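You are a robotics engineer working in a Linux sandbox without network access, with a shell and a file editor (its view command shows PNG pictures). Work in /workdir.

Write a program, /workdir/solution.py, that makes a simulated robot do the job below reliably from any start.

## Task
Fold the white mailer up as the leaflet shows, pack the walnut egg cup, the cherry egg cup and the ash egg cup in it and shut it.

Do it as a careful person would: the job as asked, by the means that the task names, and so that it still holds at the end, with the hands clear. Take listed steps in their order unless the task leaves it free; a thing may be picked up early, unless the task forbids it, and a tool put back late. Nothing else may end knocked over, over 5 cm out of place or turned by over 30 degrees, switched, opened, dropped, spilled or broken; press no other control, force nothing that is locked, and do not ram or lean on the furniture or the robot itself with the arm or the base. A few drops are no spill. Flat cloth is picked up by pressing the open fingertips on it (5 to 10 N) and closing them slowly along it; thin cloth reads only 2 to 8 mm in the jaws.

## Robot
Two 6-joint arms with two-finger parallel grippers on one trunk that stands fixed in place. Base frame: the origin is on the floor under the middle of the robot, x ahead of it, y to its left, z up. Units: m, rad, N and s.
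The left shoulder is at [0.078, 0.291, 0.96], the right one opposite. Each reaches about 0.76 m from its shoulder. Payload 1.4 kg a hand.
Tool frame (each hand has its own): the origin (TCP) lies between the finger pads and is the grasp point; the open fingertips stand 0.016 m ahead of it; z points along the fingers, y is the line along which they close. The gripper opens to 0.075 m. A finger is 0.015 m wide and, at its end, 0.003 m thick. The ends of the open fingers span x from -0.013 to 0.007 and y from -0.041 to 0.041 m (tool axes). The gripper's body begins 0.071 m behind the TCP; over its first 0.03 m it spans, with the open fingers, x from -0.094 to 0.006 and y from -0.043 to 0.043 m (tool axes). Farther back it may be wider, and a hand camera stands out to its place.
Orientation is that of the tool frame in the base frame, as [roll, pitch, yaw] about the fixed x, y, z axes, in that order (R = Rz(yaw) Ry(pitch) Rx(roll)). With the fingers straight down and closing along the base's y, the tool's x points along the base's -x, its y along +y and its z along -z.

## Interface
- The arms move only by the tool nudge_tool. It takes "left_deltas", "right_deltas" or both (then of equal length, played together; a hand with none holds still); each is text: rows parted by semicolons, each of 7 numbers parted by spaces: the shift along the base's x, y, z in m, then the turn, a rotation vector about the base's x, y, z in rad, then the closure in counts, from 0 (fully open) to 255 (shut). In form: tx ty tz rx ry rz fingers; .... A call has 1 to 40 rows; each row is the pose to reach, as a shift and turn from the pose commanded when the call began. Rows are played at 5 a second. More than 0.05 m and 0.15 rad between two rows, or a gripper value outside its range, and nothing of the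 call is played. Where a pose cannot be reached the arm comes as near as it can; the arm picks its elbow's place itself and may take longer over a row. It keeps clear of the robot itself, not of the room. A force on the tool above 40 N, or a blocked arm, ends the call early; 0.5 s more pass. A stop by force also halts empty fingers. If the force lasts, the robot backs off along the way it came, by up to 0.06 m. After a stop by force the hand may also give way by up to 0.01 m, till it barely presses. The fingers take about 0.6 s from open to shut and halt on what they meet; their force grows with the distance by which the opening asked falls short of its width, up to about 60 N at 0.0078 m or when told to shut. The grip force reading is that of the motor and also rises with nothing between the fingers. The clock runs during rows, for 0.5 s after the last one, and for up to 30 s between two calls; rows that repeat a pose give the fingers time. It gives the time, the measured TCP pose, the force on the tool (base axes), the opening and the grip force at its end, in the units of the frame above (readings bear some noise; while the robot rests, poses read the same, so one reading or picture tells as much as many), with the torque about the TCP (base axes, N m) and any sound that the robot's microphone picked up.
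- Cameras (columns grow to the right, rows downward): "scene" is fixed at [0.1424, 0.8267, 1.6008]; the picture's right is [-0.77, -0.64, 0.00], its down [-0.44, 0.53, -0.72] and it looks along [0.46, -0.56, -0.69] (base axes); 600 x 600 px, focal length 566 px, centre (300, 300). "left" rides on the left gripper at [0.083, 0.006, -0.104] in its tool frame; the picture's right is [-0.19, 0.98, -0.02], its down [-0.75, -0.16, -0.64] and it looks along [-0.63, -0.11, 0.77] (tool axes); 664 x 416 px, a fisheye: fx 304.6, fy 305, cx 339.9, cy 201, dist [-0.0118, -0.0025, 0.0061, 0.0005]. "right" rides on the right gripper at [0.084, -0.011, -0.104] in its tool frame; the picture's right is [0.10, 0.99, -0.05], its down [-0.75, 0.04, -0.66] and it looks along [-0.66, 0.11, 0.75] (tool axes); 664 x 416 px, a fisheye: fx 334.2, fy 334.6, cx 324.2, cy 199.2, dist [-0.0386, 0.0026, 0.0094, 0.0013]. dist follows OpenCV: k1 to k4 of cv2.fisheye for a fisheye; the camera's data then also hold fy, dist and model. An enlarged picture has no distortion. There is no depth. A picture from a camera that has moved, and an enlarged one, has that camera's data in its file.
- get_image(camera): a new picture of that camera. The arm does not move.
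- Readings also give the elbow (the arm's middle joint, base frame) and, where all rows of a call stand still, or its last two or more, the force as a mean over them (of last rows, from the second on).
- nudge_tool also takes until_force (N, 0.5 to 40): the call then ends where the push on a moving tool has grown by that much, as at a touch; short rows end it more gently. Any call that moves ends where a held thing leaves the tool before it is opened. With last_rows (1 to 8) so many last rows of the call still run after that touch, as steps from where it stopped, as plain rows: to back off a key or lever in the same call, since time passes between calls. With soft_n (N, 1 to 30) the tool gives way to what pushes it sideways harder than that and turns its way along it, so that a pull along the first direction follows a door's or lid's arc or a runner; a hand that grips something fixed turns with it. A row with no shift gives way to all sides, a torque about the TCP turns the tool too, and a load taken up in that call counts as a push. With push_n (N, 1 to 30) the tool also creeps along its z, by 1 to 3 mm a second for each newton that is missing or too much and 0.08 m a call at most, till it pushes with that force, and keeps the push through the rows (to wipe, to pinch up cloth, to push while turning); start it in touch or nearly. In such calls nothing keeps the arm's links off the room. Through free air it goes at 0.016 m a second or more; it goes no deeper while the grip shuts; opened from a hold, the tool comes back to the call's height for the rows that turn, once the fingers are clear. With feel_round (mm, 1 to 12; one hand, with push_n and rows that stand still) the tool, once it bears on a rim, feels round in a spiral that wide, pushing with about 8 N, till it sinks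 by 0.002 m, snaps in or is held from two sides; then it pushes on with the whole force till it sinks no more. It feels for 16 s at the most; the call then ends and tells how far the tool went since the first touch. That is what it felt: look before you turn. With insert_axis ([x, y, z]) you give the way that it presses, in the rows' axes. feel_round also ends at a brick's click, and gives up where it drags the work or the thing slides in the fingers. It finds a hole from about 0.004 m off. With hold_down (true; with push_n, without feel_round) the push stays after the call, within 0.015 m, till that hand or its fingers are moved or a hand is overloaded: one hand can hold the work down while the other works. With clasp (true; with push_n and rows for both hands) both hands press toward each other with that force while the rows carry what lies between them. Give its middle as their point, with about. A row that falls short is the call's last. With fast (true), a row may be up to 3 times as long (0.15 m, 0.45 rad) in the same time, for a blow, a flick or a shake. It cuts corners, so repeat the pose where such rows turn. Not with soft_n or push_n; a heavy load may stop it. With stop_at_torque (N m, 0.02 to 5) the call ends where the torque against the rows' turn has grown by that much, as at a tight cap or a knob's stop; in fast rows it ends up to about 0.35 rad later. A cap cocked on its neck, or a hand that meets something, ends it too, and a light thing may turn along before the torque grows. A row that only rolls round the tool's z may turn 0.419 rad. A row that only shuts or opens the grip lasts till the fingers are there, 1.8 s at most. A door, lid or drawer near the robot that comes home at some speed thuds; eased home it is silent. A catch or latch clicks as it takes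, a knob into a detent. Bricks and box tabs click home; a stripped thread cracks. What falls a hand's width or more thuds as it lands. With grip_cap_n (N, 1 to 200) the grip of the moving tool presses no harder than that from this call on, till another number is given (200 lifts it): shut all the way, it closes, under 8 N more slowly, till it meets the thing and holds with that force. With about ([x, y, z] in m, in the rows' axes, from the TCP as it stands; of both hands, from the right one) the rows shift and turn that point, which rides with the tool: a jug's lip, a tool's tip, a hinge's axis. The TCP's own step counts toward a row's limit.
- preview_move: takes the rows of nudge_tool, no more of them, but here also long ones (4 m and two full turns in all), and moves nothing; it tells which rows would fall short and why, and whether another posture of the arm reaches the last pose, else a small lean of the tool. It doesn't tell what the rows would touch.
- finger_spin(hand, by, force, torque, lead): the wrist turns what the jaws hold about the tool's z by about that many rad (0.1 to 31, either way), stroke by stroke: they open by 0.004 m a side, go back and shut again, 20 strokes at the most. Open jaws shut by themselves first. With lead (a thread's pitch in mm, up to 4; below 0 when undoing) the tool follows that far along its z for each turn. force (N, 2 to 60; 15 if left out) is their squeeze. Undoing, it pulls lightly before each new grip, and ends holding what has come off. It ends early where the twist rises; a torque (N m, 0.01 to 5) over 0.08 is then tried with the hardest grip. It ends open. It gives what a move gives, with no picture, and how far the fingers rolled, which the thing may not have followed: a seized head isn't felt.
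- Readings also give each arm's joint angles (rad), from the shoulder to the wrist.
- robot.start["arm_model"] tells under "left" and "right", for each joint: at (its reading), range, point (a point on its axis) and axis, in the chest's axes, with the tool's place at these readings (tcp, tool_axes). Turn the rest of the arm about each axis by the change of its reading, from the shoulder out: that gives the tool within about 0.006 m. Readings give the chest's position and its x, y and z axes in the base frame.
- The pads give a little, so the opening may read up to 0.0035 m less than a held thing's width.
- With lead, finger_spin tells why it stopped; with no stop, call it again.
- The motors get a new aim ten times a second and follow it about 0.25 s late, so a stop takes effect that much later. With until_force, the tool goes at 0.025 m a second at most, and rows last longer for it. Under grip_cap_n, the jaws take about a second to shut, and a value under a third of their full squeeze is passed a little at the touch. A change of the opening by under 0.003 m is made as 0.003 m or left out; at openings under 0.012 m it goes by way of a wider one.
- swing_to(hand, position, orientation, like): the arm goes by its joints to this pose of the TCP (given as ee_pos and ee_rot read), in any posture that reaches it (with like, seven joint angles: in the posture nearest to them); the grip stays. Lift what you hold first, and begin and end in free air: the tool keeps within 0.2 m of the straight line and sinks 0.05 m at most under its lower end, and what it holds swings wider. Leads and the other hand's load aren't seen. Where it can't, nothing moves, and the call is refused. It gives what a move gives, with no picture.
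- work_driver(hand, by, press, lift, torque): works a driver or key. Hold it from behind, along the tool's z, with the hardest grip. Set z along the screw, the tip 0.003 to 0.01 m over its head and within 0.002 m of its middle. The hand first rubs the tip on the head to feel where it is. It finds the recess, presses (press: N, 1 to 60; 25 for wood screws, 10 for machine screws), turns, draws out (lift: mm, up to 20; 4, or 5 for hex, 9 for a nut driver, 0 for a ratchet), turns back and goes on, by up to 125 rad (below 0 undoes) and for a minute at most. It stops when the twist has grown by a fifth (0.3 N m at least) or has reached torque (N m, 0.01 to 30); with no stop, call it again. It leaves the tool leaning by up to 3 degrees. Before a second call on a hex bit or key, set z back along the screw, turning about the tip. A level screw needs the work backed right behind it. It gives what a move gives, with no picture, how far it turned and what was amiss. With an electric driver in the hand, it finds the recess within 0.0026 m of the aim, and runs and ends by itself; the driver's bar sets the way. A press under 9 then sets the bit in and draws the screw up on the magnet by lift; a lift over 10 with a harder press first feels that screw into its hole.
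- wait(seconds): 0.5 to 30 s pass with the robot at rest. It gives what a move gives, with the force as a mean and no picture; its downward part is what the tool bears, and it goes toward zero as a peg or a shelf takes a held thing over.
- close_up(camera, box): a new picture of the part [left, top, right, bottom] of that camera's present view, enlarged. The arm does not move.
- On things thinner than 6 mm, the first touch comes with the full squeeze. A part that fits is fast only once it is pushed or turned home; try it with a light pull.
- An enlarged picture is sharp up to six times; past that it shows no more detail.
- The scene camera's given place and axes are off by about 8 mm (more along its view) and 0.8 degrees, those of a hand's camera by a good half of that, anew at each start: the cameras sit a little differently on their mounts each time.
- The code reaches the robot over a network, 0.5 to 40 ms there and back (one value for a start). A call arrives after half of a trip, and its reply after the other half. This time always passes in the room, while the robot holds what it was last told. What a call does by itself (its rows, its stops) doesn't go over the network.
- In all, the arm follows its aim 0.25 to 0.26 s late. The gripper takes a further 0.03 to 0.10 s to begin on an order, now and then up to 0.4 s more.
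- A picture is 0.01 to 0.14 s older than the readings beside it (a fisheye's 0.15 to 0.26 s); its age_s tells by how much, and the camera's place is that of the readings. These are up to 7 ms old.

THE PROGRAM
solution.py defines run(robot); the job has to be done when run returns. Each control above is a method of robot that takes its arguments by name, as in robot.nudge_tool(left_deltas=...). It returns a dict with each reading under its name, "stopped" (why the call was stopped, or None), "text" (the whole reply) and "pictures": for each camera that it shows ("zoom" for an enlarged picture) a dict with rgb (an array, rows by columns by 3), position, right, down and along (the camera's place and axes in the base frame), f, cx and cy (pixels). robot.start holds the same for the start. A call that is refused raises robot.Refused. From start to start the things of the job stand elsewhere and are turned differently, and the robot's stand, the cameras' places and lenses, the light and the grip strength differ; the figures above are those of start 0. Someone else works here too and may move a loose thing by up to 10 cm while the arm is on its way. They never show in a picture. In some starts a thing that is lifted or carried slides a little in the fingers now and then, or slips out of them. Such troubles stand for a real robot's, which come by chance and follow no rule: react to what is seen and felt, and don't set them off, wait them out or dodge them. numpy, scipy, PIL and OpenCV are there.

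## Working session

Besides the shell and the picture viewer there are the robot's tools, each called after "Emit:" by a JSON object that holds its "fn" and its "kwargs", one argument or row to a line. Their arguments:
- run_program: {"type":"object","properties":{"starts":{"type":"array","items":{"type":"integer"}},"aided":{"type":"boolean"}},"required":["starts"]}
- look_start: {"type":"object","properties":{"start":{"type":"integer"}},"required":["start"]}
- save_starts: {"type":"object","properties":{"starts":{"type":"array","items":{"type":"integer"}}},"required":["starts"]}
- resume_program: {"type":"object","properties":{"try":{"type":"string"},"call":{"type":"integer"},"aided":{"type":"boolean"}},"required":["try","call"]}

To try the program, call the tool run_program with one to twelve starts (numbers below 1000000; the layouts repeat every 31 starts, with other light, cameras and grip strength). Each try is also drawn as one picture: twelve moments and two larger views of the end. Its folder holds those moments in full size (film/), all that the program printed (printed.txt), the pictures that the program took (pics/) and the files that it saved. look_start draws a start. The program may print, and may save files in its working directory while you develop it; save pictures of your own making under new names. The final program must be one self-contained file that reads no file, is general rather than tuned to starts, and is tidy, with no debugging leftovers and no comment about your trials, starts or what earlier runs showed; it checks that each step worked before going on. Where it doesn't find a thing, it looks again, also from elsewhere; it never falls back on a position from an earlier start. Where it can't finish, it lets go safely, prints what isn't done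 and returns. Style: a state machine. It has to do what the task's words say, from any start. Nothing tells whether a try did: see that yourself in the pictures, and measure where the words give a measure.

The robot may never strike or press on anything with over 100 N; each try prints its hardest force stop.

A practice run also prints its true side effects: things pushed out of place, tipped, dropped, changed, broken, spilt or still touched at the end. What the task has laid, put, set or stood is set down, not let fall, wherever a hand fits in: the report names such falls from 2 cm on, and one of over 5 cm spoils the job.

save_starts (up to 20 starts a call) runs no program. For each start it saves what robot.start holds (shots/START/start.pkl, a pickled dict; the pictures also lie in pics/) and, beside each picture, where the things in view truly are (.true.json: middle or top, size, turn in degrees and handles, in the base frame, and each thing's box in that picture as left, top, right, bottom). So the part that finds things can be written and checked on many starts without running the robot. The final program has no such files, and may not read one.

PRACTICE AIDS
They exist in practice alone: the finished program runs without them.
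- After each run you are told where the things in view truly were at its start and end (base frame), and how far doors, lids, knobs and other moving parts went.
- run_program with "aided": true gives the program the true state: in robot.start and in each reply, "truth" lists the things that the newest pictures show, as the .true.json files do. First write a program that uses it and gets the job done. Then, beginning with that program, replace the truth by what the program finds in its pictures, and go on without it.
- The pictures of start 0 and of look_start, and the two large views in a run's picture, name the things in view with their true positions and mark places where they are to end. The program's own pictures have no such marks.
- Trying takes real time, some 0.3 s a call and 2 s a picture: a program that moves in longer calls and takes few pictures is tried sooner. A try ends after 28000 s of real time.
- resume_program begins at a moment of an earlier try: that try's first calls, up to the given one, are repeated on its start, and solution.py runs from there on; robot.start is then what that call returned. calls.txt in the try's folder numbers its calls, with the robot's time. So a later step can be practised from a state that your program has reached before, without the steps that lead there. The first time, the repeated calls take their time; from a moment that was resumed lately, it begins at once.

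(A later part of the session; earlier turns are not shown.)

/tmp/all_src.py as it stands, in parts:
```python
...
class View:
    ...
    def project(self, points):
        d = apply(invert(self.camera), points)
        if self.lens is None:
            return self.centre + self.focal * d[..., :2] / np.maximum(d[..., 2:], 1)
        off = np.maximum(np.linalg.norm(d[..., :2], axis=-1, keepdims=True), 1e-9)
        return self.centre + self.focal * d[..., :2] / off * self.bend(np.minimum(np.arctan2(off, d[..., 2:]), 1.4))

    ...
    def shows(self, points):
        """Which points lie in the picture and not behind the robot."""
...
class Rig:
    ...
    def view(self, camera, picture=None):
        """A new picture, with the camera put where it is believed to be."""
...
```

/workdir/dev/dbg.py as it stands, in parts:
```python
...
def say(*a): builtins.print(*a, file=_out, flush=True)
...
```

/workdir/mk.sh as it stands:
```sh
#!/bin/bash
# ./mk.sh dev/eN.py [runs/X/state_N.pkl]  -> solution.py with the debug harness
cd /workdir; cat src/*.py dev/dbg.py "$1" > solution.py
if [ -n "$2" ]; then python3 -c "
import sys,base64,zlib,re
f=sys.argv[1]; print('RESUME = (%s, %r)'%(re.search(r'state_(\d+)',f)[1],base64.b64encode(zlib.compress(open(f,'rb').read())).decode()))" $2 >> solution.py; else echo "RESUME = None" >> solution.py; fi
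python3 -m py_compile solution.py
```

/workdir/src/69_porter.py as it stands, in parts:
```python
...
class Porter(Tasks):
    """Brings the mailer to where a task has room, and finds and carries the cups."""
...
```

```bash
cd /workdir && cat src/69_porter.py src/68_tasks.py
```

```text
# ---------------------------------------------------------------- moving things about

class Porter(Tasks):
    """Brings the mailer to where a task has room, and finds and carries the cups."""
    DRAG_SPOTS = [(0, 20), (0, 85), (0, -72), (0, 170), (0, 248)] + mirrored([(103, 185), (176, 0), (118, 0), (112, 82), (112, -72)])

    def __init__(self, robot):
        super().__init__(robot)
        self.last_cup = self.taken_from = None

    def leeway(self, mailer, shifts=np.zeros(3)):
        """How far a mailer stays from the things on the table and from tipping over its edge."""
        points = place(mailer.placements(), EDGE_PANEL[::4], EDGE_POINT[::4]) + shifts[..., None, :]
        free = self.bench.clearance(points)
        for foot in self.cups:
            free = np.minimum(free, np.linalg.norm((points - foot)[..., :2], axis=-1) - 30)
        return np.minimum(free.min(-1), self.bench.depth(points.mean(-2)) - 50)

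    def best_place(self, frames, tasks):
        """The first of the frames in which all tasks have room, else the roomiest; and its margin."""
        mailer, best = self.mailer, (self.TIGHT, None)
        for frame in frames:
            self.mailer, margin = Mailer(frame, mailer.angles), 99
            if frame is mailer.frame or self.leeway(self.mailer) > 12:
                for task in tasks:
                    margin = min(margin, self.arrange(task).margin) if margin > best[0] else margin
                best = (margin, frame) if margin > best[0] else best
                if best[0] > 3:
                    break
        self.mailer = mailer
        return best

    def path(self, goal):
        """Frames in which the mailer passes the things on the table on its way to a goal."""
        start, frames, aside = self.mailer.frame, [], np.zeros(3)
        middle = apply(invert(start), place(self.mailer.placements(), EDGE_PANEL, EDGE_POINT).mean(0))
        shift, angle = apply(goal, middle) - apply(start, middle), np.degrees(difference(goal, start)[5])
        count = int(np.ceil(max(abs(angle) / 6, np.linalg.norm(shift) / 15, 1)))
        shifts = level(np.mgrid[-160:161:8, -160:161:8].reshape(2, -1).T, 0)
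        ends = [self.leeway(Mailer(frame, self.mailer.angles)) for frame in (start, goal)]
        for k in range(1, count):
            frame = shifted(about(apply(start, middle), turn(Z, angle * k / count)) @ start, shift * k / count)
            need = min(20, ends[0] + 5 * k, ends[1] + 5 * (count - k))
            lack = np.maximum(need - self.leeway(Mailer(frame, self.mailer.angles), shifts), 0)
            aside = shifts[np.argmin(8 * lack + np.linalg.norm(shifts - aside * (1 - 1 / (count - k + 1)), axis=1))]
            frames.append(shifted(frame, aside))
        return frames + [goal]

    def on_table(self, y, depth, yaw=0.0):
        """The frame that lies a depth behind the table's edge."""
        x = (depth - self.bench.depth(y * Y)) / self.bench.inward[0]
        return pose([x, y, self.mailer.frame[2, 3]], turn(Z, yaw))

    def make_room(self, frames, *tasks, enough=1):
        """Moves the mailer toward one of the frames until the tasks have room, or no hand can move it farther."""
        if self.best_place([self.mailer.frame], tasks)[0] > enough:
            return
        goal = self.best_place([self.mailer.frame, *frames], tasks)[1]
        for _ in range(14):
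            if goal is None:
                raise Trouble("there is no place for the next fold")
            if goal is self.mailer.frame:
                return
            if not self.is_at(goal):
                side = (self.drag if self.mailer.angles["front"] < 30 else self.carry)(self.path(goal))
                if side is None:
                    return
                self.inspect(side)
            if self.best_place([self.mailer.frame], tasks)[0] > (self.TIGHT if self.is_at(goal) else enough):
                return
            if self.is_at(goal):
                frames = [frame for frame in frames if frame is not goal]
                goal = self.best_place(frames, tasks)[1]
        raise Trouble("the mailer doesn't get to its place")

    def is_at(self, frame):
        return np.linalg.norm(difference(frame, self.mailer.frame) * [1, 1, 0, 0, 0, 150]) < 7

    def drag_plans(self, frames, sides):
        """Plans for one hand, or for two that press far apart, to slide the blank through the frames; or None."""
        plans = [[plan for spot in self.DRAG_SPOTS
                  for plan in self.plans(side, functools.partial(self.dragging, side, frames), [(spot, 15), (spot, 30), (spot, 42)])
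                  if plan.margin > 2] for side in sides]

        def apart(team):
            return np.linalg.norm(np.subtract(team[0].option[0], team[-1].option[0]))

        for team in sorted(itertools.product(*plans), key=apart, reverse=True):
            if len(team) == 1 or apart(team) > 220 and all(ball_gap(a, b) > 20 for a, b in zip(team[0].swept, team[1].swept)):
                return dict(zip(sides, team))
        return None

    def drag(self, frames):
        """Slides the flat blank through as many of the frames as the hands can; one alone can't turn it. Gives a hand used."""
        start = self.mailer.frame
        unturned = [pose(frame[:3, 3], start[:3, :3]) for frame in frames]
        for sides, count in itertools.product((SIDES, ["left"], ["right"]), (7, 5, 3, 2, 1)):
            way = [start] + (frames if sides is SIDES else unturned)[:count]
            plans = self.drag_plans(way, sides)
            if plans:
                break
        else:
            return None
        ways = {}
        for side, plan in plans.items():
            self.let_go(OTHER[side])
            if not ways and ball_gap(self.arms[OTHER[side]].balls(), np.vstack(plan.swept)) < 30:
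                self.park(OTHER[side])
            self.let_go(side)
            self.approach(side, plan.q, 0)
            ways[side] = [key.way for key in self.dragging(side, way, *plan.option)]
        self.holding = {side: (None, 0, 60) for side in sides}
        self.play({side: self.arms[side].rows(ways[side][:4]) for side in sides})
        self.play({side: self.arms[side].rows(ways[side][4:], 2) for side in sides})
        self.rests_at(way[-1], 15, 6)
        self.play({side: self.arms[side].rows([Way(self.arms[side].tool())], 4) for side in sides})
        for side in sides:
            self.let_go(side)
        return sides[-1]

    def carry(self, frames):
        """A hand carries the mailer by its front wall through as many of the frames as it can; gives that hand."""
        for share, side in itertools.product((1, 0.6, 0.3), SIDES[::-1]):
            way = frames[:int(np.ceil(share * len(frames)))]
            task = self.carry_task(side, way)
            if self.arrange(task).margin > 0:
                keys = self.prepare(task, 36)
                self.follow(side, keys[:-1])
                self.rests_at(way[-1], 6, 3)
                return side
        return None

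    def search_cups(self):
        """Looks over the table, first where a cup was last seen, until all three are accounted for."""
        likely = self.mailer.frame[1, 3] - 330 if self.last_cup is None else self.last_cup[1]
        cells = np.array([self.on_table(y, depth)[:3, 3] for y in range(-700, 600, 40) for depth in range(20, 400, 40)])
        unseen = np.exp(-np.abs(cells[:, 1] - likely) / 200 - self.bench.depth(cells) / 400) * (self.bench.clearance(cells) > 10)
        neighbours = np.linalg.norm(cells[:, None] - cells, axis=2) < 130

        def shown(view):
            rims = cells[:, None] + [[x, y, CUP_HEIGHT] for x in (-20, 20) for y in (-20, 20)]
            return view.shows(rims).all(1) & (unit(view.camera[:3, 3] - cells)[:, 2] > 0.7)

        for _ in range(12):
            if len(self.cups + self.packed) == 3:
                return
            target = cells[np.argmax(neighbours @ unseen)]
            side = "left" if target[1] > 200 else "right"
            try:
                self.vantage(side, target, lambda view, q: unseen @ shown(view), (260, 360))
            except Trouble:
                unseen *= np.linalg.norm(cells - target, axis=1) > 100
                continue
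            view = self.view(side)
            unseen *= np.where(shown(view), 0.08, 1)
            for foot in self.cups_near(view, target, 300):
                self.note_cup(foot)
        raise Trouble("not all egg cups were found")

    def note_cup(self, foot):
        if len(self.cups + self.packed) < 3 and ball_gap(CUP_BALLS + [*foot, 0], self.cup_balls()) > -14:
            if self.mailer.holds(foot):
                self.packed.append(apply(invert(self.mailer.frame), foot))
            else:
                self.cups.append(foot)

    def cups_near(self, view, point, reach):
        found = find_cups([view], self.bench, point - reach - 30, point + reach + 30)
        return [foot for clearness, foot in found if clearness > 0.53 and np.linalg.norm((foot - point)[:2]) < reach]

    def cup_plans(self, side, foot, spots):
        """The roomiest way to take up a cup and set it on one of the spots, the hand leaning the same at both."""
        best, rolls = Team(-99, None, None), sorted(range(0, 360, 15), key=lambda roll: abs(roll - 180))
        for lean in (12, 24, 36, 0, 48, 54):
            if best.margin > (5 if lean < 40 else 0):
                break
            for take in self.plans(side, self.gripping, [(foot, roll, lean, gap) for gap in (OPEN, 54) for roll in rolls]):
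                for put in self.plans(side, self.gripping, [(spot, roll, lean, 56) for spot in spots for roll in rolls]):
                    best = max(best, Team(min(take.margin, put.margin), take, put), key=lambda team: team.margin)
        return best

    def forget_cup(self, foot):
        self.cups = [other for other in self.cups if other is not foot]

    def move_cup(self, foot, spots, lift, least=Hands.TIGHT):
        """Carries a cup, lifted by so much, to one of the spots and sees that it stands there; tells whether a hand can."""
        self.forget_cup(foot)
        for side in SIDES[::-1]:
            margin, take, put = self.cup_plans(side, foot, spots)
            if margin > least:
                break
        else:
            self.cups.append(foot)
            return False
        arm, spot, (self.last_cup, roll, lean, gap) = self.arms[side], put.option[0], take.option
        self.park(OTHER[side])
        self.let_go(side)
        self.overlook(side, foot, roll)
        keys = self.gripping(self.sight_cup(side, foot), roll, lean, gap)
        self.travel(side, arm.chain.inverse(keys[0].way.pose, take.q)[0], gap)
        self.settle(side)
        self.holding[side], self.taken_from = (None, OPEN, 60), (take.q, keys[-1].way.pose)
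        self.follow(side, keys)
        self.move(side, Way(keys[-1].way.pose))
        self.check_grip(side)
        self.move(side, Way(shifted(keys[-1].way.pose, lift * Z)))
        self.check_grip(side)
        tool = self.gripping(*put.option)[-1].way.pose
        self.travel(side, arm.chain.inverse(shifted(tool, lift * Z), put.q)[0], 0)
        self.settle(side)
        if self.mailer.holds(spot):
            frame = self.mailer.frame
            self.approach(side, arm.aim, 0)
            tool, spot = self.mailer.frame @ invert(frame) @ tool, apply(self.mailer.frame @ invert(frame), spot)
        self.check_grip(side)
        self.set_down(side, tool)
        if lean > 36:
            self.overlook(side, spot, put.option[1])
        self.note_cup((spot + self.sight_cup(side, spot)) / 2)
        return True

    def overlook(self, side, foot, roll):
        """Takes a hand over a cup, as upright as it can be, since a steep view tells a place best."""
        plans = self.plans(side, lambda lean: self.gripping(foot, roll, lean, OPEN)[:1], [(-10,), (0,), (12,), (24,)])
        if plans:
            self.travel(side, plans[0].q, OPEN)
            self.settle(side)
        else:
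            self.vantage(side, foot, lambda view, q: unit(view.camera[:3, 3] - foot)[2], (200, 330))

    def sight_cup(self, side, foot):
        self.last_cup = foot
        for seen in self.cups_near(self.view(side), foot, 20):
            return seen
        raise Trouble("an egg cup isn't where it should be")

    def check_grip(self, side):
        arm = self.arms[side]
        arm.laden = 28 < arm.opening < 50
        if not arm.laden:
            raise Trouble("no egg cup is in the jaws")

    def set_down(self, side, tool):
        """Where the cup's foot catches on another cup, it is lowered a little farther from that."""
        arm = self.arms[side]
        for _ in range(3):
            self.move(side, Way(shifted(tool, 28 * Z), pace=10))
            away = min((apply(tool, PAD) - self.cup_balls()[:, :3]) * [1, 1, 0], key=np.linalg.norm, default=99 * X)
            if (arm.tool() - arm.aimed())[2, 3] < 8 or np.linalg.norm(away) > 65:
                break
            tool = shifted(tool, 6 * unit(away))
            self.move(side, Way(shifted(tool, 55 * Z)))
        self.move(side, Way(shifted(tool, 15 * Z), pace=10), Way(tool, pace=5), Way(tool, force=-3 * Z))
        tool, gap = arm.tool(), arm.opening + 14
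        self.move(side, Way(tool), Way(tool, gap), Way(tool, gap), Way(tool @ pose(-20 * Z), gap), Way(shifted(tool, 70 * Z), gap),
                  Way(shifted(tool, 70 * Z), OPEN))
        arm.laden = False
        del self.holding[side]


class Tasks(Moves):
    """Each fold as a motion with its options, and the ways to hold the mailer meanwhile."""
    TRAY_HOLDS = [("front", {"front": 94}, (x, -95), heading, -1, 7) for x, heading in ((45, 135), (35, 145), (45, 125))]

    def presses(self, *spots):
        return [(spot, toward, lean, camera) for lean in (25, 38, 12) for spot in spots for toward in (30, 0, 65)
                for camera in (90, 45, 135)]

    def carry_task(self, side, frames):
        def motion(heading):
            lifted = [shifted(frame, 4 * Z) for frame in [self.mailer.frame, *frames]]
            states = [Mailer(frame, self.mailer.angles) for frame in [self.mailer.frame, *lifted, frames[-1]]]
            keys = self.pinching(side, "front", states, (45, -82), heading, -1)
            return keys + [withdrawn(keys[-1], 48)]

        return Task(side, motion, [(110,), (125,), (140,), (90,)])

    def fork_task(self, side):
        s = SIGN[side]
        options = [(s * 50, s * toward, tilt * toward, lean, 118) for lean in (14, 11, 9) for toward in (1, -1) for tilt in (15, 30)]
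        return Task(side, self.forking, options, self.pressing, self.presses((50, -15), (70, 10)))

    def front_task(self, side):
        def motion(lean, back):
            r, angles = attitude(side, 0, lean, 0), np.linspace(max(self.mailer.angles["front"] - 15, 35), 165, 9)
            return self.sweeping("front", (SIGN[side] * 60, -100), angles, turn(X, back) @ r, turn(X, 12) @ r)

        options = [(lean, back) for back in (12, 4, -4) for lean in (25, 35, 15)]
        return Task(side, motion, options, self.pressing, self.presses((50, 25), (70, 35)))

    def back_tasks(self, side):
        """While the wing of a flat blank is taken, the front wall is held; while the wall is swung, the flat card."""
        options = [(spot, heading, *wing) for wing in ((15, 0, -15), (15, 5, -8))
                   for spot, heading in (((95, 190), 195), ((95, 190), 180), ((90, 165), 195))]
        task = Task(side, functools.partial(self.swinging, side), options, self.pressing, self.presses((130, -20)))
        if self.mailer.angles["back"] >= 20:
            return [task]
        pinches = [("front", {}, (45, -80), heading, -1, 0) for heading in (110, 125, 140)]
        return [task._replace(brace=self.clamping, holds=pinches, roll=12, during=slice(7)), task._replace(during=slice(6, None))]

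    def ear_task(self, side, wall):
        name = f"{side} {wall} ear"

        def motion(first, last):
            return self.sweeping(name, (SIGN[side] * 130, 76 if wall == "back" else -72),
                                 np.linspace(self.mailer.angles[name] - 20 - min(self.doubt[name], 10), 155, 7), attitude(side, *first), attitude(side, *last))

        options = {"front": [((toward, 30, camera), (20, 32, 80)) for camera in (10, 30) for toward in (40, 20, 0)],
                   "back": [((25, 52, 118), (75, 40, 95)), ((25, 52, 118), (55, 36, 95)), ((15, 42, 100), (40, 33, 95))]}
        holds = [("front", {"front": 76}, (45, -92), heading, -1, 4) for heading in (110, 125, 135)]
        return Task(side, motion, options[wall], self.clamping, holds)

    def upright_task(self, side, goal):
        options = [("front", {"front": goal}, (45, -92), heading, -1, 5) for heading in (110, 125, 135)]
        return Task(side, functools.partial(self.clamping, side), options)

    def wall_task(self, side, first):
        other = OTHER[side]
        holds = [(other + " outer", {}, (112, 0), heading, 1, 8) for heading in (160, 145, 175)]
        if first:
            ear = other + " back ear"
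            holds = [(ear, {"back": 90, ear: 90}, (122, 93), heading, 1, 8) for heading in (235, 225, 245)]
        return Task(side, functools.partial(self.wiping, side), [(20,), (10,), (30,)], self.clamping, holds,
                    0 if self.sprung(side) else 11)

    def straddle_task(self, side):
        return Task(side, functools.partial(self.straddling, side), [(20,), (10,), (30,)])

    def seat_task(self, side):
        return Task(side, functools.partial(self.seating, side), [(lean, tilt) for lean in (52, 45) for tilt in (15, 25, 5)])

    def wing_task(self, side):
        path = [(8, 0), (8, 30), (8, 60), (8, 90), (8, 115), (4, 62)]
        return Task(side, functools.partial(self.twisting, side, side + " wing", path, (106, 188)), [(225,), (210,), (240,)],
                    self.clamping, self.TRAY_HOLDS)

    def squeeze_task(self, side, goal):
        options = [(heading, lean, flip) for lean in (10, 0, -10) for heading in (210, 225, 195) for flip in (1, -1)]
        return Task(side, functools.partial(self.squeezing, side, goal), options, self.clamping, self.TRAY_HOLDS)

    def tuck_task(self, side):
        """Under a lid that leans forward there is no room to hold the front wall, so a side wall is pressed down."""
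        path = [(0, 20), (-25, 60), (-45, 95), (-60, 115), (-33, 62)]
        hold = self.clamping, self.TRAY_HOLDS
        if self.mailer.angles["lid"] > 7:
            hold = self.seating, [(lean, tilt, -42) for lean in (52, 60, 45) for tilt in (15, 0, -15)]
        return Task(side, functools.partial(self.twisting, side, "tuck", path, (25, 252)), [(225,), (240,), (255,)], *hold)

    def cup_task(self, side, spot):
        def motion(roll, lean):
            return self.gripping(apply(self.mailer.frame, spot), roll, lean, 56)

        return Task(side, motion, [(roll, lean) for lean in (24, 36, 12) for roll in range(0, 360, 15)])

    def lid_task(self, side):
        def motion(lean):
            r = attitude(side, 0, lean, 90)
            keys = self.sweeping("lid", (0, 205), np.linspace(self.mailer.angles["lid"] - 5, 90, 3), r, r)
            return [key._replace(touching=NAMES) for key in keys + [keys[-1]._replace(way=keys[-1].way._replace(force=-7 * Z))]]

        return Task(side, motion, [(15,), (30,)])

    def shut_task(self, side):
        def motion(tilt, back):
            return self.catching(side, tilt, back) + self.shutting(side, tilt)

        return Task(side, motion, [(45, -36), (45, -30), (52, -30)], self.clamping, self.TRAY_HOLDS, 0, slice(9))
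```

```bash
cd /workdir && cat dry.sh && cat dev/dry.py | head -120; head -60 tmp/d1.txt | cut -c1-200
```

```text
#!/bin/bash
# ./dry.sh START [lines]
cd /workdir; OMP_NUM_THREADS=1 python3 dev/dry.py $1 1 >/dev/null; grep -v " look \|   cups\|^--" /tmp/dry$1/out.txt | cut -c1-150 | tail -${2:-40}
"""kinematic dry run of solution.py (debug build): python3 dev/dry.py [start|-] [chars]"""
import os, sys, pickle, base64, zlib, json
START = sys.argv[1] if len(sys.argv) > 1 else '-'
os.makedirs('/tmp/dry' + START, exist_ok=True); os.chdir('/tmp/dry' + START)
__name__ = '<run_path>'
exec(compile(open('/workdir/solution.py').read(), '/workdir/solution.py', 'exec'))
class Fake:
    class Refused(Exception): pass
    def __init__(s):
        if RESUME:
            g = thaw(Job, None, pickle.loads(zlib.decompress(base64.b64decode(RESUME[1])))); s.a = g.arms; s.p = g.first_pictures; s.start = s.reply()
        else:
            s.start = pickle.load(open(f'/workdir/shots/{START}/start.pkl', 'rb')); s.a = {n: Arm(s.start, n) for n in SIDES}
            s.p = {c: {**p, "rgb": np.zeros_like(p["rgb"])} for c, p in s.start["pictures"].items()}
    def reply(s):
        r = dict(text="", stopped=None, pictures={**s.p, "zoom": s.p["scene"]})
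        for n, a in s.a.items():
            t = a.nominal.forward(a.q)[0]
            r.update({n + "_ee_pos": t[:3, 3] / 1000, n + "_ee_rot": Rotation.from_matrix(t[:3, :3]).as_euler("xyz"), n + "_joint angles": np.insert(a.q, 2, 0), n + "_opening": max(a.gap, 1) / 1000, n + "_contact_force": np.zeros(3), n + "_grasp_force": 0})
        return r
    def nudge_tool(s, **k):
        for n, a in s.a.items():
            if n + "_deltas" in k: a.q, a.gap = G.arms[n].aim, G.arms[n].gap
        return s.reply()
    def __getattr__(s, n): return lambda **k: s.reply()
_exp = experiment
def experiment(g):
    global G; G = g; _exp(g)
_solve = Fit.solve
def solve(f):
    if f.view.rgb.max() > 0: return _solve(f)
    o = Outline(f.view, f.mailer); f.found, f.panel = np.ones(len(o.index)), o.panel; f.cover = f.cover * 0.02; f.evidence = 50
    return len(o.index) > 25
Fit.solve = solve
find_fingertip = lambda view, p: view.project(p)
_bench = Bench.__init__
Bench.__init__ = lambda b, views, *a: _bench(b, [v for v in views if v.rgb.max() > 0], *a)
ang = zoom = peek = overlay = lambda *a, **k: ""
DRY = True
if os.path.exists('/workdir/dev/dry_more.py'): exec(open('/workdir/dev/dry_more.py').read())
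run(Fake()); builtins.print(open('out.txt').read()[-int(sys.argv[2] if len(sys.argv) > 2 else 1200):]); os.system('rm -f v*.pkl')
=== MARK survey t=0 real=4 call 3
  search_cups [[382, 6], [588, 13], [420, -103]] true  edge 330,0.3 0s
=== MARK clear_cups t=0 real=13 call 34
  move_cup -> [[399, -400]] true  0s
  move_cup -> [[484, -400]] true  0s
PRINT clear_cups: an egg cup isn't where it should be
=== MARK end call 58
```

```bash
cd /workdir && cat dev/dry_more.py; head -20 tmp/d12.txt | cut -c1-200; cat dev/dbg.py | head -150
```

```text
if not RESUME:
    _t = json.load(open(sorted(__import__("glob").glob(f"/workdir/shots/{START}/pics/*scene*.true.json"))[0]))
    _t = _t if isinstance(_t, list) else _t["things"]
    WORLD = [np.array(t["centre"]) * 1000 for t in _t if t["name"].endswith("cup")]
else:
    WORLD = list(pickle.loads(zlib.decompress(base64.b64decode(RESUME[1])))["rest"]["cups"])
def find_cups(views, bench, low, high):
    return [(0.8, level(c, bench.height)) for c in WORLD if views[0].shows(level(c, bench.height + 42)[None])[0]]
_reply = Fake.reply
def reply(s):
    r = _reply(s)
    if "G" in globals():
        for n, a in G.arms.items():
            p = a.aimed()[:3, 3]
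            if a.gap > 1: HELD.pop(n, None)
            elif n not in HELD:
                for i, c in enumerate(WORLD):
                    if np.linalg.norm((p - c)[:2]) < 10 and p[2] < G.mailer.frame[2, 3] + 40: HELD[n] = i
            if n in HELD: WORLD[HELD[n]] = p.copy(); r[n + "_opening"] = 0.039
    return r
HELD = {}
Fake.reply = reply
def get_image(s, camera):
    r = s.reply()
    if camera == "scene" and G.state == "find_mailer": r["pictures"] = s.start["pictures"]
    return r
Fake.get_image = get_image
_st = Job.press_wall
def seat(self, side): _st(self, side); self.heard += "click click"
Job.press_wall = seat
_B = {}
def bench(b, views, frame):
    if not _B:
        _bench(b, views, frame)
        if START == "11": b.point, b.inward = np.array([264., 0, b.height]), unit([1, 0.03, 0])
        if START == "12": b.point, b.inward = np.array([255., 0, b.height]), unit([1, -0.03, 0])
        _B.update(b.__dict__)
    b.__dict__.update(_B)
Bench.__init__ = bench
Job.recover = lambda s: (_ for _ in ()).throw(Stop())
_view, _V = Rig.view, []
def view(s, camera, picture=None):
    v = _view(s, camera, picture)
    if camera == "scene" and s.state == "find_mailer":
        _V.append(v.balls); v.balls = _V[0]
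    return v
Rig.view = view

Job.caught = lambda s, side, state: True
def looks_shut(s, side, shut): s.rivals = []; s.expect(shut, LOCKED); s.let_go(side); return True
Job.looks_shut = looks_shut
=== MARK survey t=0 real=4 call 3
  search_cups [[579, -83], [526, -112], [607, 22]] true  edge 255,-1.7 0s
=== MARK clear_cups t=0 real=9 call 37
  move_cup -> [[537, -400]] true  0s
  move_cup -> [[452, -400]] true  0s
PRINT clear_cups: an egg cup isn't where it should be
=== MARK end call 61
# ---- development harness
import pickle, time, os, builtins, traceback
np.set_printoptions(precision=1, suppress=True, linewidth=200)
_out = open("out.txt", "w")
def say(*a): builtins.print(*a, file=_out, flush=True)
LONG = {"front": "front wall", "back": "back wall", "lid": "lid", "tuck": "tuck flap"}
for _s in SIDES: LONG.update({_s + " front ear": _s + " front ear", _s + " back ear": _s + " back ear", _s + " outer": _s + " outer wall", _s + " top": _s + " wall top", _s + " inner": _s + " inner wall", _s + " wing": _s + " lid wing"})
def short(n): return n if " " not in n else "".join(w[0] for w in n.split())
class Spy:
    def __init__(self, robot):
        self.r, self.start, self.Refused, self.n, self.last, self.truth, self.age = robot, robot.start, robot.Refused, 0, robot.start, {}, {}
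        self.moved = 0
    def note(self, r):
        for t in r.get("truth") or []:
            n = t["name"].replace("white mailer ", ""); self.truth[n] = t; self.age[n] = self.n
    def __getattr__(self, name):
        def call(**kw):
            r = getattr(self.r, name)(**kw); self.n += 1; self.last = r; self.note(r); self.moved = self.moved if name in ("get_image", "close_up") else self.n
            odd = [l[-170:] for l in r["text"].split("\n") if any(w in l for w in ("reach", "sound", "heard", "click", "thud", "stopped", "blocked"))]
            if odd: say("   !!", self.n, *odd)
            return r
        return call
def tell(g, tag="", side=None):
    r = g.robot; m = r.truth.get("white mailer"); f = g.mailer.frame; s = ""
    if side:
        a = g.arms[side]; s = f"{side[0]} tip={apply(invert(f) @ a.tool(), TIP)} aim={apply(invert(f) @ a.aimed(), TIP)} F={(f[:3,:3].T @ a.force).round(0)} o={a.opening:.0f} "
    if m: s += f"box={(np.array(m['centre']) * 1000).round().astype(int)},{m['yaw']:.0f},{m['tilt']} "
    if not side: s += f"est={f[:3,3]},{g.mailer.yaw():.1f} "
    for n in NAMES[1:]:
        t = r.truth.get(LONG[n]); fresh = t is not None and r.age[LONG[n]] >= r.moved; e = g.mailer.angles[n]
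        key = (round(t['now']) if fresh else None, None if side else round(e))
        old = g.__dict__.setdefault("told", {}).get(n, (0, 0))
        if any(k is not None and abs(k - o) > 1 for k, o in zip(key, old)) or (fresh and not side and abs(t['now'] - e) > 3):
            s += f" {short(n)}=" + (f"{t['now']:.0f}" if fresh else "?") + ("" if side else f"/{e:.0f}" + (f"~{g.doubt[n]:.0f}" if g.doubt[n] > 2 else ""))
            g.told[n] = tuple(o if k is None else k for k, o in zip(key, old))
    say(f"[{r.n}] {tag} {s}")
def overlay(view, mailer, name):
    im = cv2.resize(view.rgb[:, :, ::-1].astype(np.uint8), None, fx=1, fy=1)
    o = Outline(view, mailer)
    for p, w in zip(o.pixel, o.found()):
        cv2.circle(im, tuple(np.round(p * 8).astype(int)), 6, (0, 200, 0) if w > .4 else (0, 0, 255), -1, cv2.LINE_AA, 3)
    cv2.imwrite(name + ".jpg", im, [cv2.IMWRITE_JPEG_QUALITY, 92])
_fit = Rig.fit
def _spy_fit(self, camera, view, *a):
    name = f"v{self.robot.n:03d}{camera[0]}"
    pickle.dump(dict(camera=camera, view={k: (v.astype(np.uint8) if k == "rgb" else v) for k, v in view.__dict__.items() if k not in ("pale", "soft")}, state=freeze(self), truth=self.robot.truth, age={k: self.robot.n - v for k, v in self.robot.age.items()}), open(name + ".pkl", "wb"))
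    if CHEAT: cheat(self)
    t0 = time.time(); fit = _fit(self, camera, view, *a)
    overlay(view, self.mailer, name)
    tell(self, f"look {camera[0]} " + (f"{fit.found.mean():.2f}x{len(fit.found)}" if fit else "FAILED") + f" {time.time()-t0:.1f}s")
    return fit
Rig.fit = _spy_fit
def freeze(g):
    d = {k: v for k, v in g.__dict__.items() if k not in ("robot", "arms", "belief", "mailer", "heard", "bench", "album")}
    d["bench"] = g.bench and {k: v for k, v in g.bench.__dict__.items() if k != "free"}
    d["first_pictures"] = {c: {**p, "rgb": np.shape(p["rgb"])} for c, p in g.first_pictures.items()}
    return dict(rest=d, mean=g.belief.mean, cover=g.belief.cover, angles=g.mailer.angles,
                arms={s: {k: v for k, v in a.__dict__.items() if k not in ("chain", "nominal")} for s, a in g.arms.items()},
                chains={s: a.nominal.__dict__ for s, a in g.arms.items()})
def thaw(cls, robot, d):
    g = cls.__new__(cls); g.last_cup = None; g.cups = []; g.packed = []; g.rivals = []; g.__dict__.update(d["rest"]); g.robot, g.heard, g.belief, g.arms = robot, "", Belief(), {}
    g.belief.mean, g.belief.cover = d["mean"].copy(), d["cover"].copy(); g.mailer = Mailer(g.belief.frame(), d["angles"])
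    for s in SIDES:
        a = g.arms[s] = Arm.__new__(Arm); a.lost = a.laden = False; a.__dict__.update(d["arms"][s]); a.nominal = Chain.__new__(Chain); a.nominal.__dict__.update(d["chains"][s])
    b = g.bench = Bench.__new__(Bench); g.album = []
    b.__dict__.update(d["rest"].get("bench") or dict(height=746., point=np.array([275., 0, 746]), inward=unit([1, -.08, 0]), taken=(CELLS[..., 0] > 590) & (np.abs(CELLS[..., 1] - 70) > 165)))
    b.free = ndimage.distance_transform_edt(~b.taken) * CELL
    g.recalibrate()
    g.first_pictures = {c: {**p, "rgb": np.zeros(p["rgb"], np.uint8)} for c, p in g.first_pictures.items()}
    return g
def mark(g, tag):
    pickle.dump(freeze(g), open(f"state_{g.robot.n}.pkl", "wb")); say(f"=== MARK {tag} call {g.robot.n}")
def zoom(g, radius=190, height=50):
    v = View(g.first_pictures["scene"]); v.camera = moved(v.given, g.belief["scene"]); p = g.mailer.frame[:3, 3] + Z * height
    c = v.project(p); h = v.focal[0] * radius / np.linalg.norm(p - v.camera[:3, 3]); c = np.clip(c, h, 600 - h)
    pic = g.robot.close_up(camera="scene", box=[int(c[0] - h), int(c[1] - h), int(c[0] + h), int(c[1] + h)])["pictures"]["zoom"]
    cv2.imwrite(f"z{g.robot.n:03d}.jpg", np.asarray(pic["rgb"])[:, :, ::-1])
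    return pic

_plans = Hands.plans
def _spy_plans(self, side, motion, options, others=None, count=1):
    t0 = time.time(); r = _plans(self, side, motion, options, others, count)
    if VERBOSE: say("     plan", side[0], [(round(p.margin), tuple(o for o in p.option if not isinstance(o, np.ndarray))) for p in r[:2]], f"{time.time()-t0:.1f}s")
    return r
Hands.plans = _spy_plans
VERBOSE = True
CHEAT = False
def stepwise(g, side, keys, tag="", first=0):
    for i, k in enumerate(keys):
        if i < first: continue
        g.move(side, *([kk.way for kk in keys[:i + 1]] if i == first else [k.way])); tell(g, f"{tag}{i}", side)
def run(robot):
    spy = Spy(robot)
    if RESUME:
        import base64, zlib
        g = thaw(Job, spy, pickle.loads(zlib.decompress(base64.b64decode(RESUME[1])))); spy.n = RESUME[0]
    else:
        g = Job(spy)
    spy.note(robot.start)
    try:
        experiment(g)
    except Exception:
        say('\n'.join(l[:170] for l in traceback.format_exc().split('\n') if '^^' not in l and '~~' not in l)[-900:])
    try: mark(g, "end")
    except Exception as e: say("no mark", e)
def cheat(g):
    r = g.robot
    g.expect({n: r.truth[LONG[n]]["now"] for n in NAMES[1:] if LONG[n] in r.truth and r.age[LONG[n]] >= r.moved}, 1.0)
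def peek(g, side, radius=200):
    g.belief.loosen(3, 2); pic = zoom(g, radius); v = g.view(side); cheat(g); g.fit(side, v); cheat(g)
def ang(g, *names):
    """true angles of some creases, by zooming on them until they are listed"""
    out = []
    for n in names:
        r = g.robot
        if r.age.get(LONG[n], -9) < r.moved:
            v = View(g.first_pictures["scene"]); v.camera = moved(v.given, g.belief["scene"])
            c = v.project(apply(g.mailer.placement(n), [*PANELS[n].outline.mean(0), 0]))
            r.close_up(camera="scene", box=[int(c[0] - 14), int(c[1] - 14), int(c[0] + 14), int(c[1] + 14)])
        for cam in SIDES:
            if r.age.get(LONG[n], -9) < r.moved: r.get_image(camera=cam)
        out.append(f"{short(n)}={r.truth[LONG[n]]['now']:.0f}" if r.age.get(LONG[n], -9) >= r.moved else short(n) + "=?")
    return " ".join(out)
def why(g, side, keys, others=None):
    arm = g.arms[side]; out = []
    for way, m, t in keys:
        q = arm.nominal.guess(way.pose); lim = arm.nominal.limits
        sl = np.minimum(q - lim[:, 0], lim[:, 1] - q); sl[2] = min(sl[2], q[2] - .6); p = g.posture(side, way.pose)
        if p is None: out.append(f"j{sl.argmin()}:{np.degrees(sl.min()):.0f}!"); continue
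        b = arm.chain.balls(p, way.gap); body = b[b[:, 3] > 9]
        v = dict(table=(body[:, 2] - body[:, 3]).min() - g.mailer.frame[2, 3], plat=g.elbow_room(b), things=g.bench.gap(b), cups=ball_gap(b, g.cup_balls()), card=m.gap(b, t), arm=ball_gap(b, others) if others is not None else 99)
        n = min(v, key=v.get); out.append(f"{n} {v[n]:.0f}")
    return ", ".join(out)
def snap(g, side, name): cv2.imwrite(name + ".jpg", np.asarray(g.robot.get_image(camera=side)["pictures"][side]["rgb"])[:, :, ::-1])
def closeup(g, side, point, radius, name):
    v = g.view(side); p = apply(g.mailer.frame, point); c = v.project(p); h = v.focal[0] * radius / np.linalg.norm(p - v.camera[:3, 3])
    pic = g.robot.close_up(camera=side, box=[int(c[0] - 1.6 * h), int(c[1] - h), int(c[0] + 1.6 * h), int(c[1] + h)])["pictures"]["zoom"]
    cv2.imwrite(name + ".jpg", np.asarray(pic["rgb"])[:, :, ::-1], [cv2.IMWRITE_JPEG_QUALITY, 95])

def print(*a):
    say("PRINT", *a); e = __import__("sys").exc_info()[1]
    if e is not None and not isinstance(e, Trouble): say("Error", traceback.format_exc()[-900:])
VERBOSE = False
T0 = time.time()
STOP = None
class Stop(BaseException): pass
def _wrap(name):
    f = getattr(Job, name)
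    def step(self):
        if self.__dict__.get("state") != name:
```

```bash
cd /workdir && sed -n 150,220p dev/dbg.py; cat dev/t.py; cat > dev/t2.py <<'EOF'
_cp = Porter.cup_plans
def cp(self, side, foot, spots):
    r = _cp(self, side, foot, spots)
    if r[1]: say("  cup_plans", side, foot, round(r[0]), r[1].option[1:], r[2].option)
    return r
Porter.cup_plans = cp
_sc = Porter.sight_cup
def sc(self, side, foot):
    v = self.view(side); say("  sight", side, foot, v.project(foot + 42 * Z), v.shows((foot + 42 * Z)[None]), v.camera[:3, 3])
    return _sc(self, side, foot)
Porter.sight_cup = sc
EOF
./mk.sh dev/t2.py; (./dry.sh 1 30 > tmp/a.txt &  ./dry.sh 12 30 > tmp/b.txt; wait); cat tmp/a.txt tmp/b.txt
```

```text
        if self.__dict__.get("state") != name:
            self.state = name
            if self.mailer: mark(self, f"{name} t={self.robot.last.get('t', 0):.0f} real={time.time() - T0:.0f}")
        elif not self.caution: pickle.dump(freeze(self), open(f"state_{self.robot.n}.pkl", "wb")); say("--", name, self.robot.n)
        if name == STOP: raise Stop()
        return f(self)
    setattr(Job, name, step)
for _n in Job.STEPS: _wrap(_n)
def fr(f): return None if f is None else f"({f[0,3]:.0f},{f[1,3]:.0f},{Mailer(f).yaw():.0f})"
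def _spy(cls, name, show):
    f = getattr(cls, name)
    def call(self, *a, **k):
        t0 = time.time(); r = f(self, *a, **k); s = show(self, r, *a)
        if s: say(f"  {name} {s} {time.time() - t0:.0f}s")
        return r
    setattr(cls, name, call)
_spy(Porter, "best_place", lambda g, r, frames, tasks: r[1] is not g.mailer.frame and f"{r[0]:.0f} {fr(r[1])}")
_spy(Porter, "drag_plans", lambda g, r, frames, sides: r and f"{len(frames)} {fr(frames[0])}->{fr(frames[-1])} {[p.option for p in r.values()]}")
_spy(Porter, "carry", lambda g, r, frames: f"{r} {fr(g.mailer.frame)}")
def true_cups(g): return " ".join(f"{(np.array(t['centre']) * 1000).round().astype(int)}" + (f"tilt{t['tilt']}" if t['tilt'] > 3 else "") for n, t in g.robot.truth.items() if n.endswith("cup") and "centre" in t)
_spy(Porter, "search_cups", lambda g, r: f"{[c[:2].round().astype(int).tolist() for c in g.cups]} true {true_cups(g)} edge {g.bench.point[0]:.0f},{g.bench.inward[1] * 57.3:.1f}")
_spy(Porter, "move_cup", lambda g, r, *a: f"-> {[c[:2].round().astype(int).tolist() for c in g.cups[-1:] + g.packed]} true {true_cups(g)}")
_fc = find_cups
def find_cups(views, *a):
    r = _fc(views, *a); v = views[0]; im = v.rgb[:, :, ::-1].astype(np.uint8)
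    for sc, f in r[:5]:
        c = tuple(np.round(v.project(f + CUP_HEIGHT * Z)).astype(int)); cv2.circle(im, c, 2, (0, 255, 0), -1); cv2.putText(im, f"{sc:.2f}", c, 0, .45, (0, 255, 255))
    cv2.imwrite(f"c{G.robot.n:03d}.jpg", im); say("   cups", G.robot.n, [round(float(x[0]), 2) for x in r[:4]])
    pickle.dump(dict(view={k: (x.astype(np.uint8) if k == "rgb" else x) for k, x in v.__dict__.items() if k not in ("pale", "soft")}, state=freeze(G), truth=G.robot.truth, box=a[1:]), open(f"c{G.robot.n:03d}.pkl", "wb"))
    return r
def experiment(g):
    global G; G = g
    if RESUME: g.tries[g.state] -= 1
    try: g.work(g.__dict__.get("state", "find_mailer"))
    except Stop: pass
def trace(*names, pics=()):
    _play = Rig.play
    def play(self, rows, **k):
        r = _play(self, rows, **k); play.n += 1
        for s in rows: tell(self, f"#{play.n} " + ang(self, *names), s)
        if play.n in pics: zoom(self, 230)
        return r
    play.n = 0; Rig.play = play
def once(name):
    f = getattr(Job, name)
    def g(self, *a, **k): f(self, *a, **k); raise Stop()
    setattr(Job, name, g)
_follow = Hands.follow
def _spy_follow(g, side, keys, **o):
    _follow(g, side, keys, **o)
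    if o.get("grip_cap_n") == 8: say(f"   astray {g.arms[side].astray():.0f} o={g.arms[side].opening:.0f}")
Hands.follow = _spy_follow
def experiment(g):
    global G; G = g
    side = "right"
    def show(t): tell(g, t + " " + ang(g, "right outer", "right top", "right inner", "back"), side)
    keys = g.begin(g.straddle_task(side), 70, 80)
    low = keys[-1].way.pose
    tool = shifted(low, 20 * Z)
    g.move(side, keys[0].way, Way(tool, 26)); show("in")
    for gap in (12, 8.5):
        g.move(side, *[Way(tool, gap)] * 4)
    g.move(side, *[Way(tool)] * 4, grip_cap_n=5); show("shut")
    for f in (14, 17, 20, 22, 24):
        g.move(side, Way(shifted(tool, -f * 0.5 * Z), force=-f * Z, pace=4)); show(f"f{f}")
    g.let_go(side); show("free")
=== MARK survey t=0 real=4 call 3
  search_cups [[382, 6], [588, 13], [420, -103]] true  edge 330,0.3 0s
=== MARK clear_cups t=0 real=12 call 34
  cup_plans right [ 420.  -103.   764.6] 39 (180, 12, 75.0) (array([ 402.4, -400. ,  764.6]), 180, 12, 56)
  sight right [ 420.  -103.   764.6] [356.7 140. ] [ True] [ 355.3 -114.2  983.6]
  sight right [ 402.4 -400.   764.6] [363.2 105.5] [ True] [ 298.9 -411.2  951. ]
  move_cup -> [[399, -400]] true  0s
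  cup_plans right [382.    6.  764.6] 51 (180, 12, 75.0) (array([ 487.4, -400. ,  764.6]), 180, 12, 56)
  sight right [382.    6.  764.6] [359.6 123.8] [ True] [298.1  -5.2 970.6]
  sight right [ 487.4 -400.   764.6] [363.2 105.5] [ True] [ 383.9 -411.2  951. ]
  move_cup -> [[484, -400]] true  0s
  cup_plans right [588.   13.  764.6] 18 (195, 36, 75.0) (array([ 572.4, -400. ,  764.6]), 165, 36, 56)
  sight right [588.   13.  764.6] [437.3 176.6] [False] [ 429.7   -1.7 1012.4]
PRINT clear_cups: an egg cup isn't where it should be
=== MARK end call 63
=== MARK survey t=0 real=4 call 3
  search_cups [[579, -83], [526, -112], [607, 22]] true  edge 255,-1.7 0s
=== MARK clear_cups t=0 real=8 call 37
  cup_plans right [ 526.  -112.   739.9] 11 (180, 12, 75.0) (array([ 540.1, -400. ,  739.9]), 180, 12, 56)
  sight right [ 526.  -112.   739.9] [354.5 159.5] [ True] [ 411.7 -126.2  928.3]
  sight right [ 540.1 -400.   739.9] [354.5 159.5] [ True] [ 425.7 -414.2  928.3]
  move_cup -> [[537, -400]] true  0s
  cup_plans right [579.  -83.  739.9] 10 (180, 24, 75.0) (array([ 455. , -400. ,  739.9]), 180, 24, 56)
  sight right [579.  -83.  739.9] [356.8 143.1] [ True] [449.4 -97.2 902.7]
  sight right [ 455.  -400.   739.9] [356.8 143.2] [ True] [ 325.4 -414.2  902.7]
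  move_cup -> [[452, -400]] true  0s
  cup_plans right [607.   22.  739.9] 9 (180, 48, 75.0) (array([ 370. , -400. ,  739.9]), 180, 48, 56)
  sight right [607.   22.  739.9] [425.1 210.2] [False] [ 456.8   32.4 1011. ]
PRINT clear_cups: an egg cup isn't where it should be
=== MARK end call 66
```

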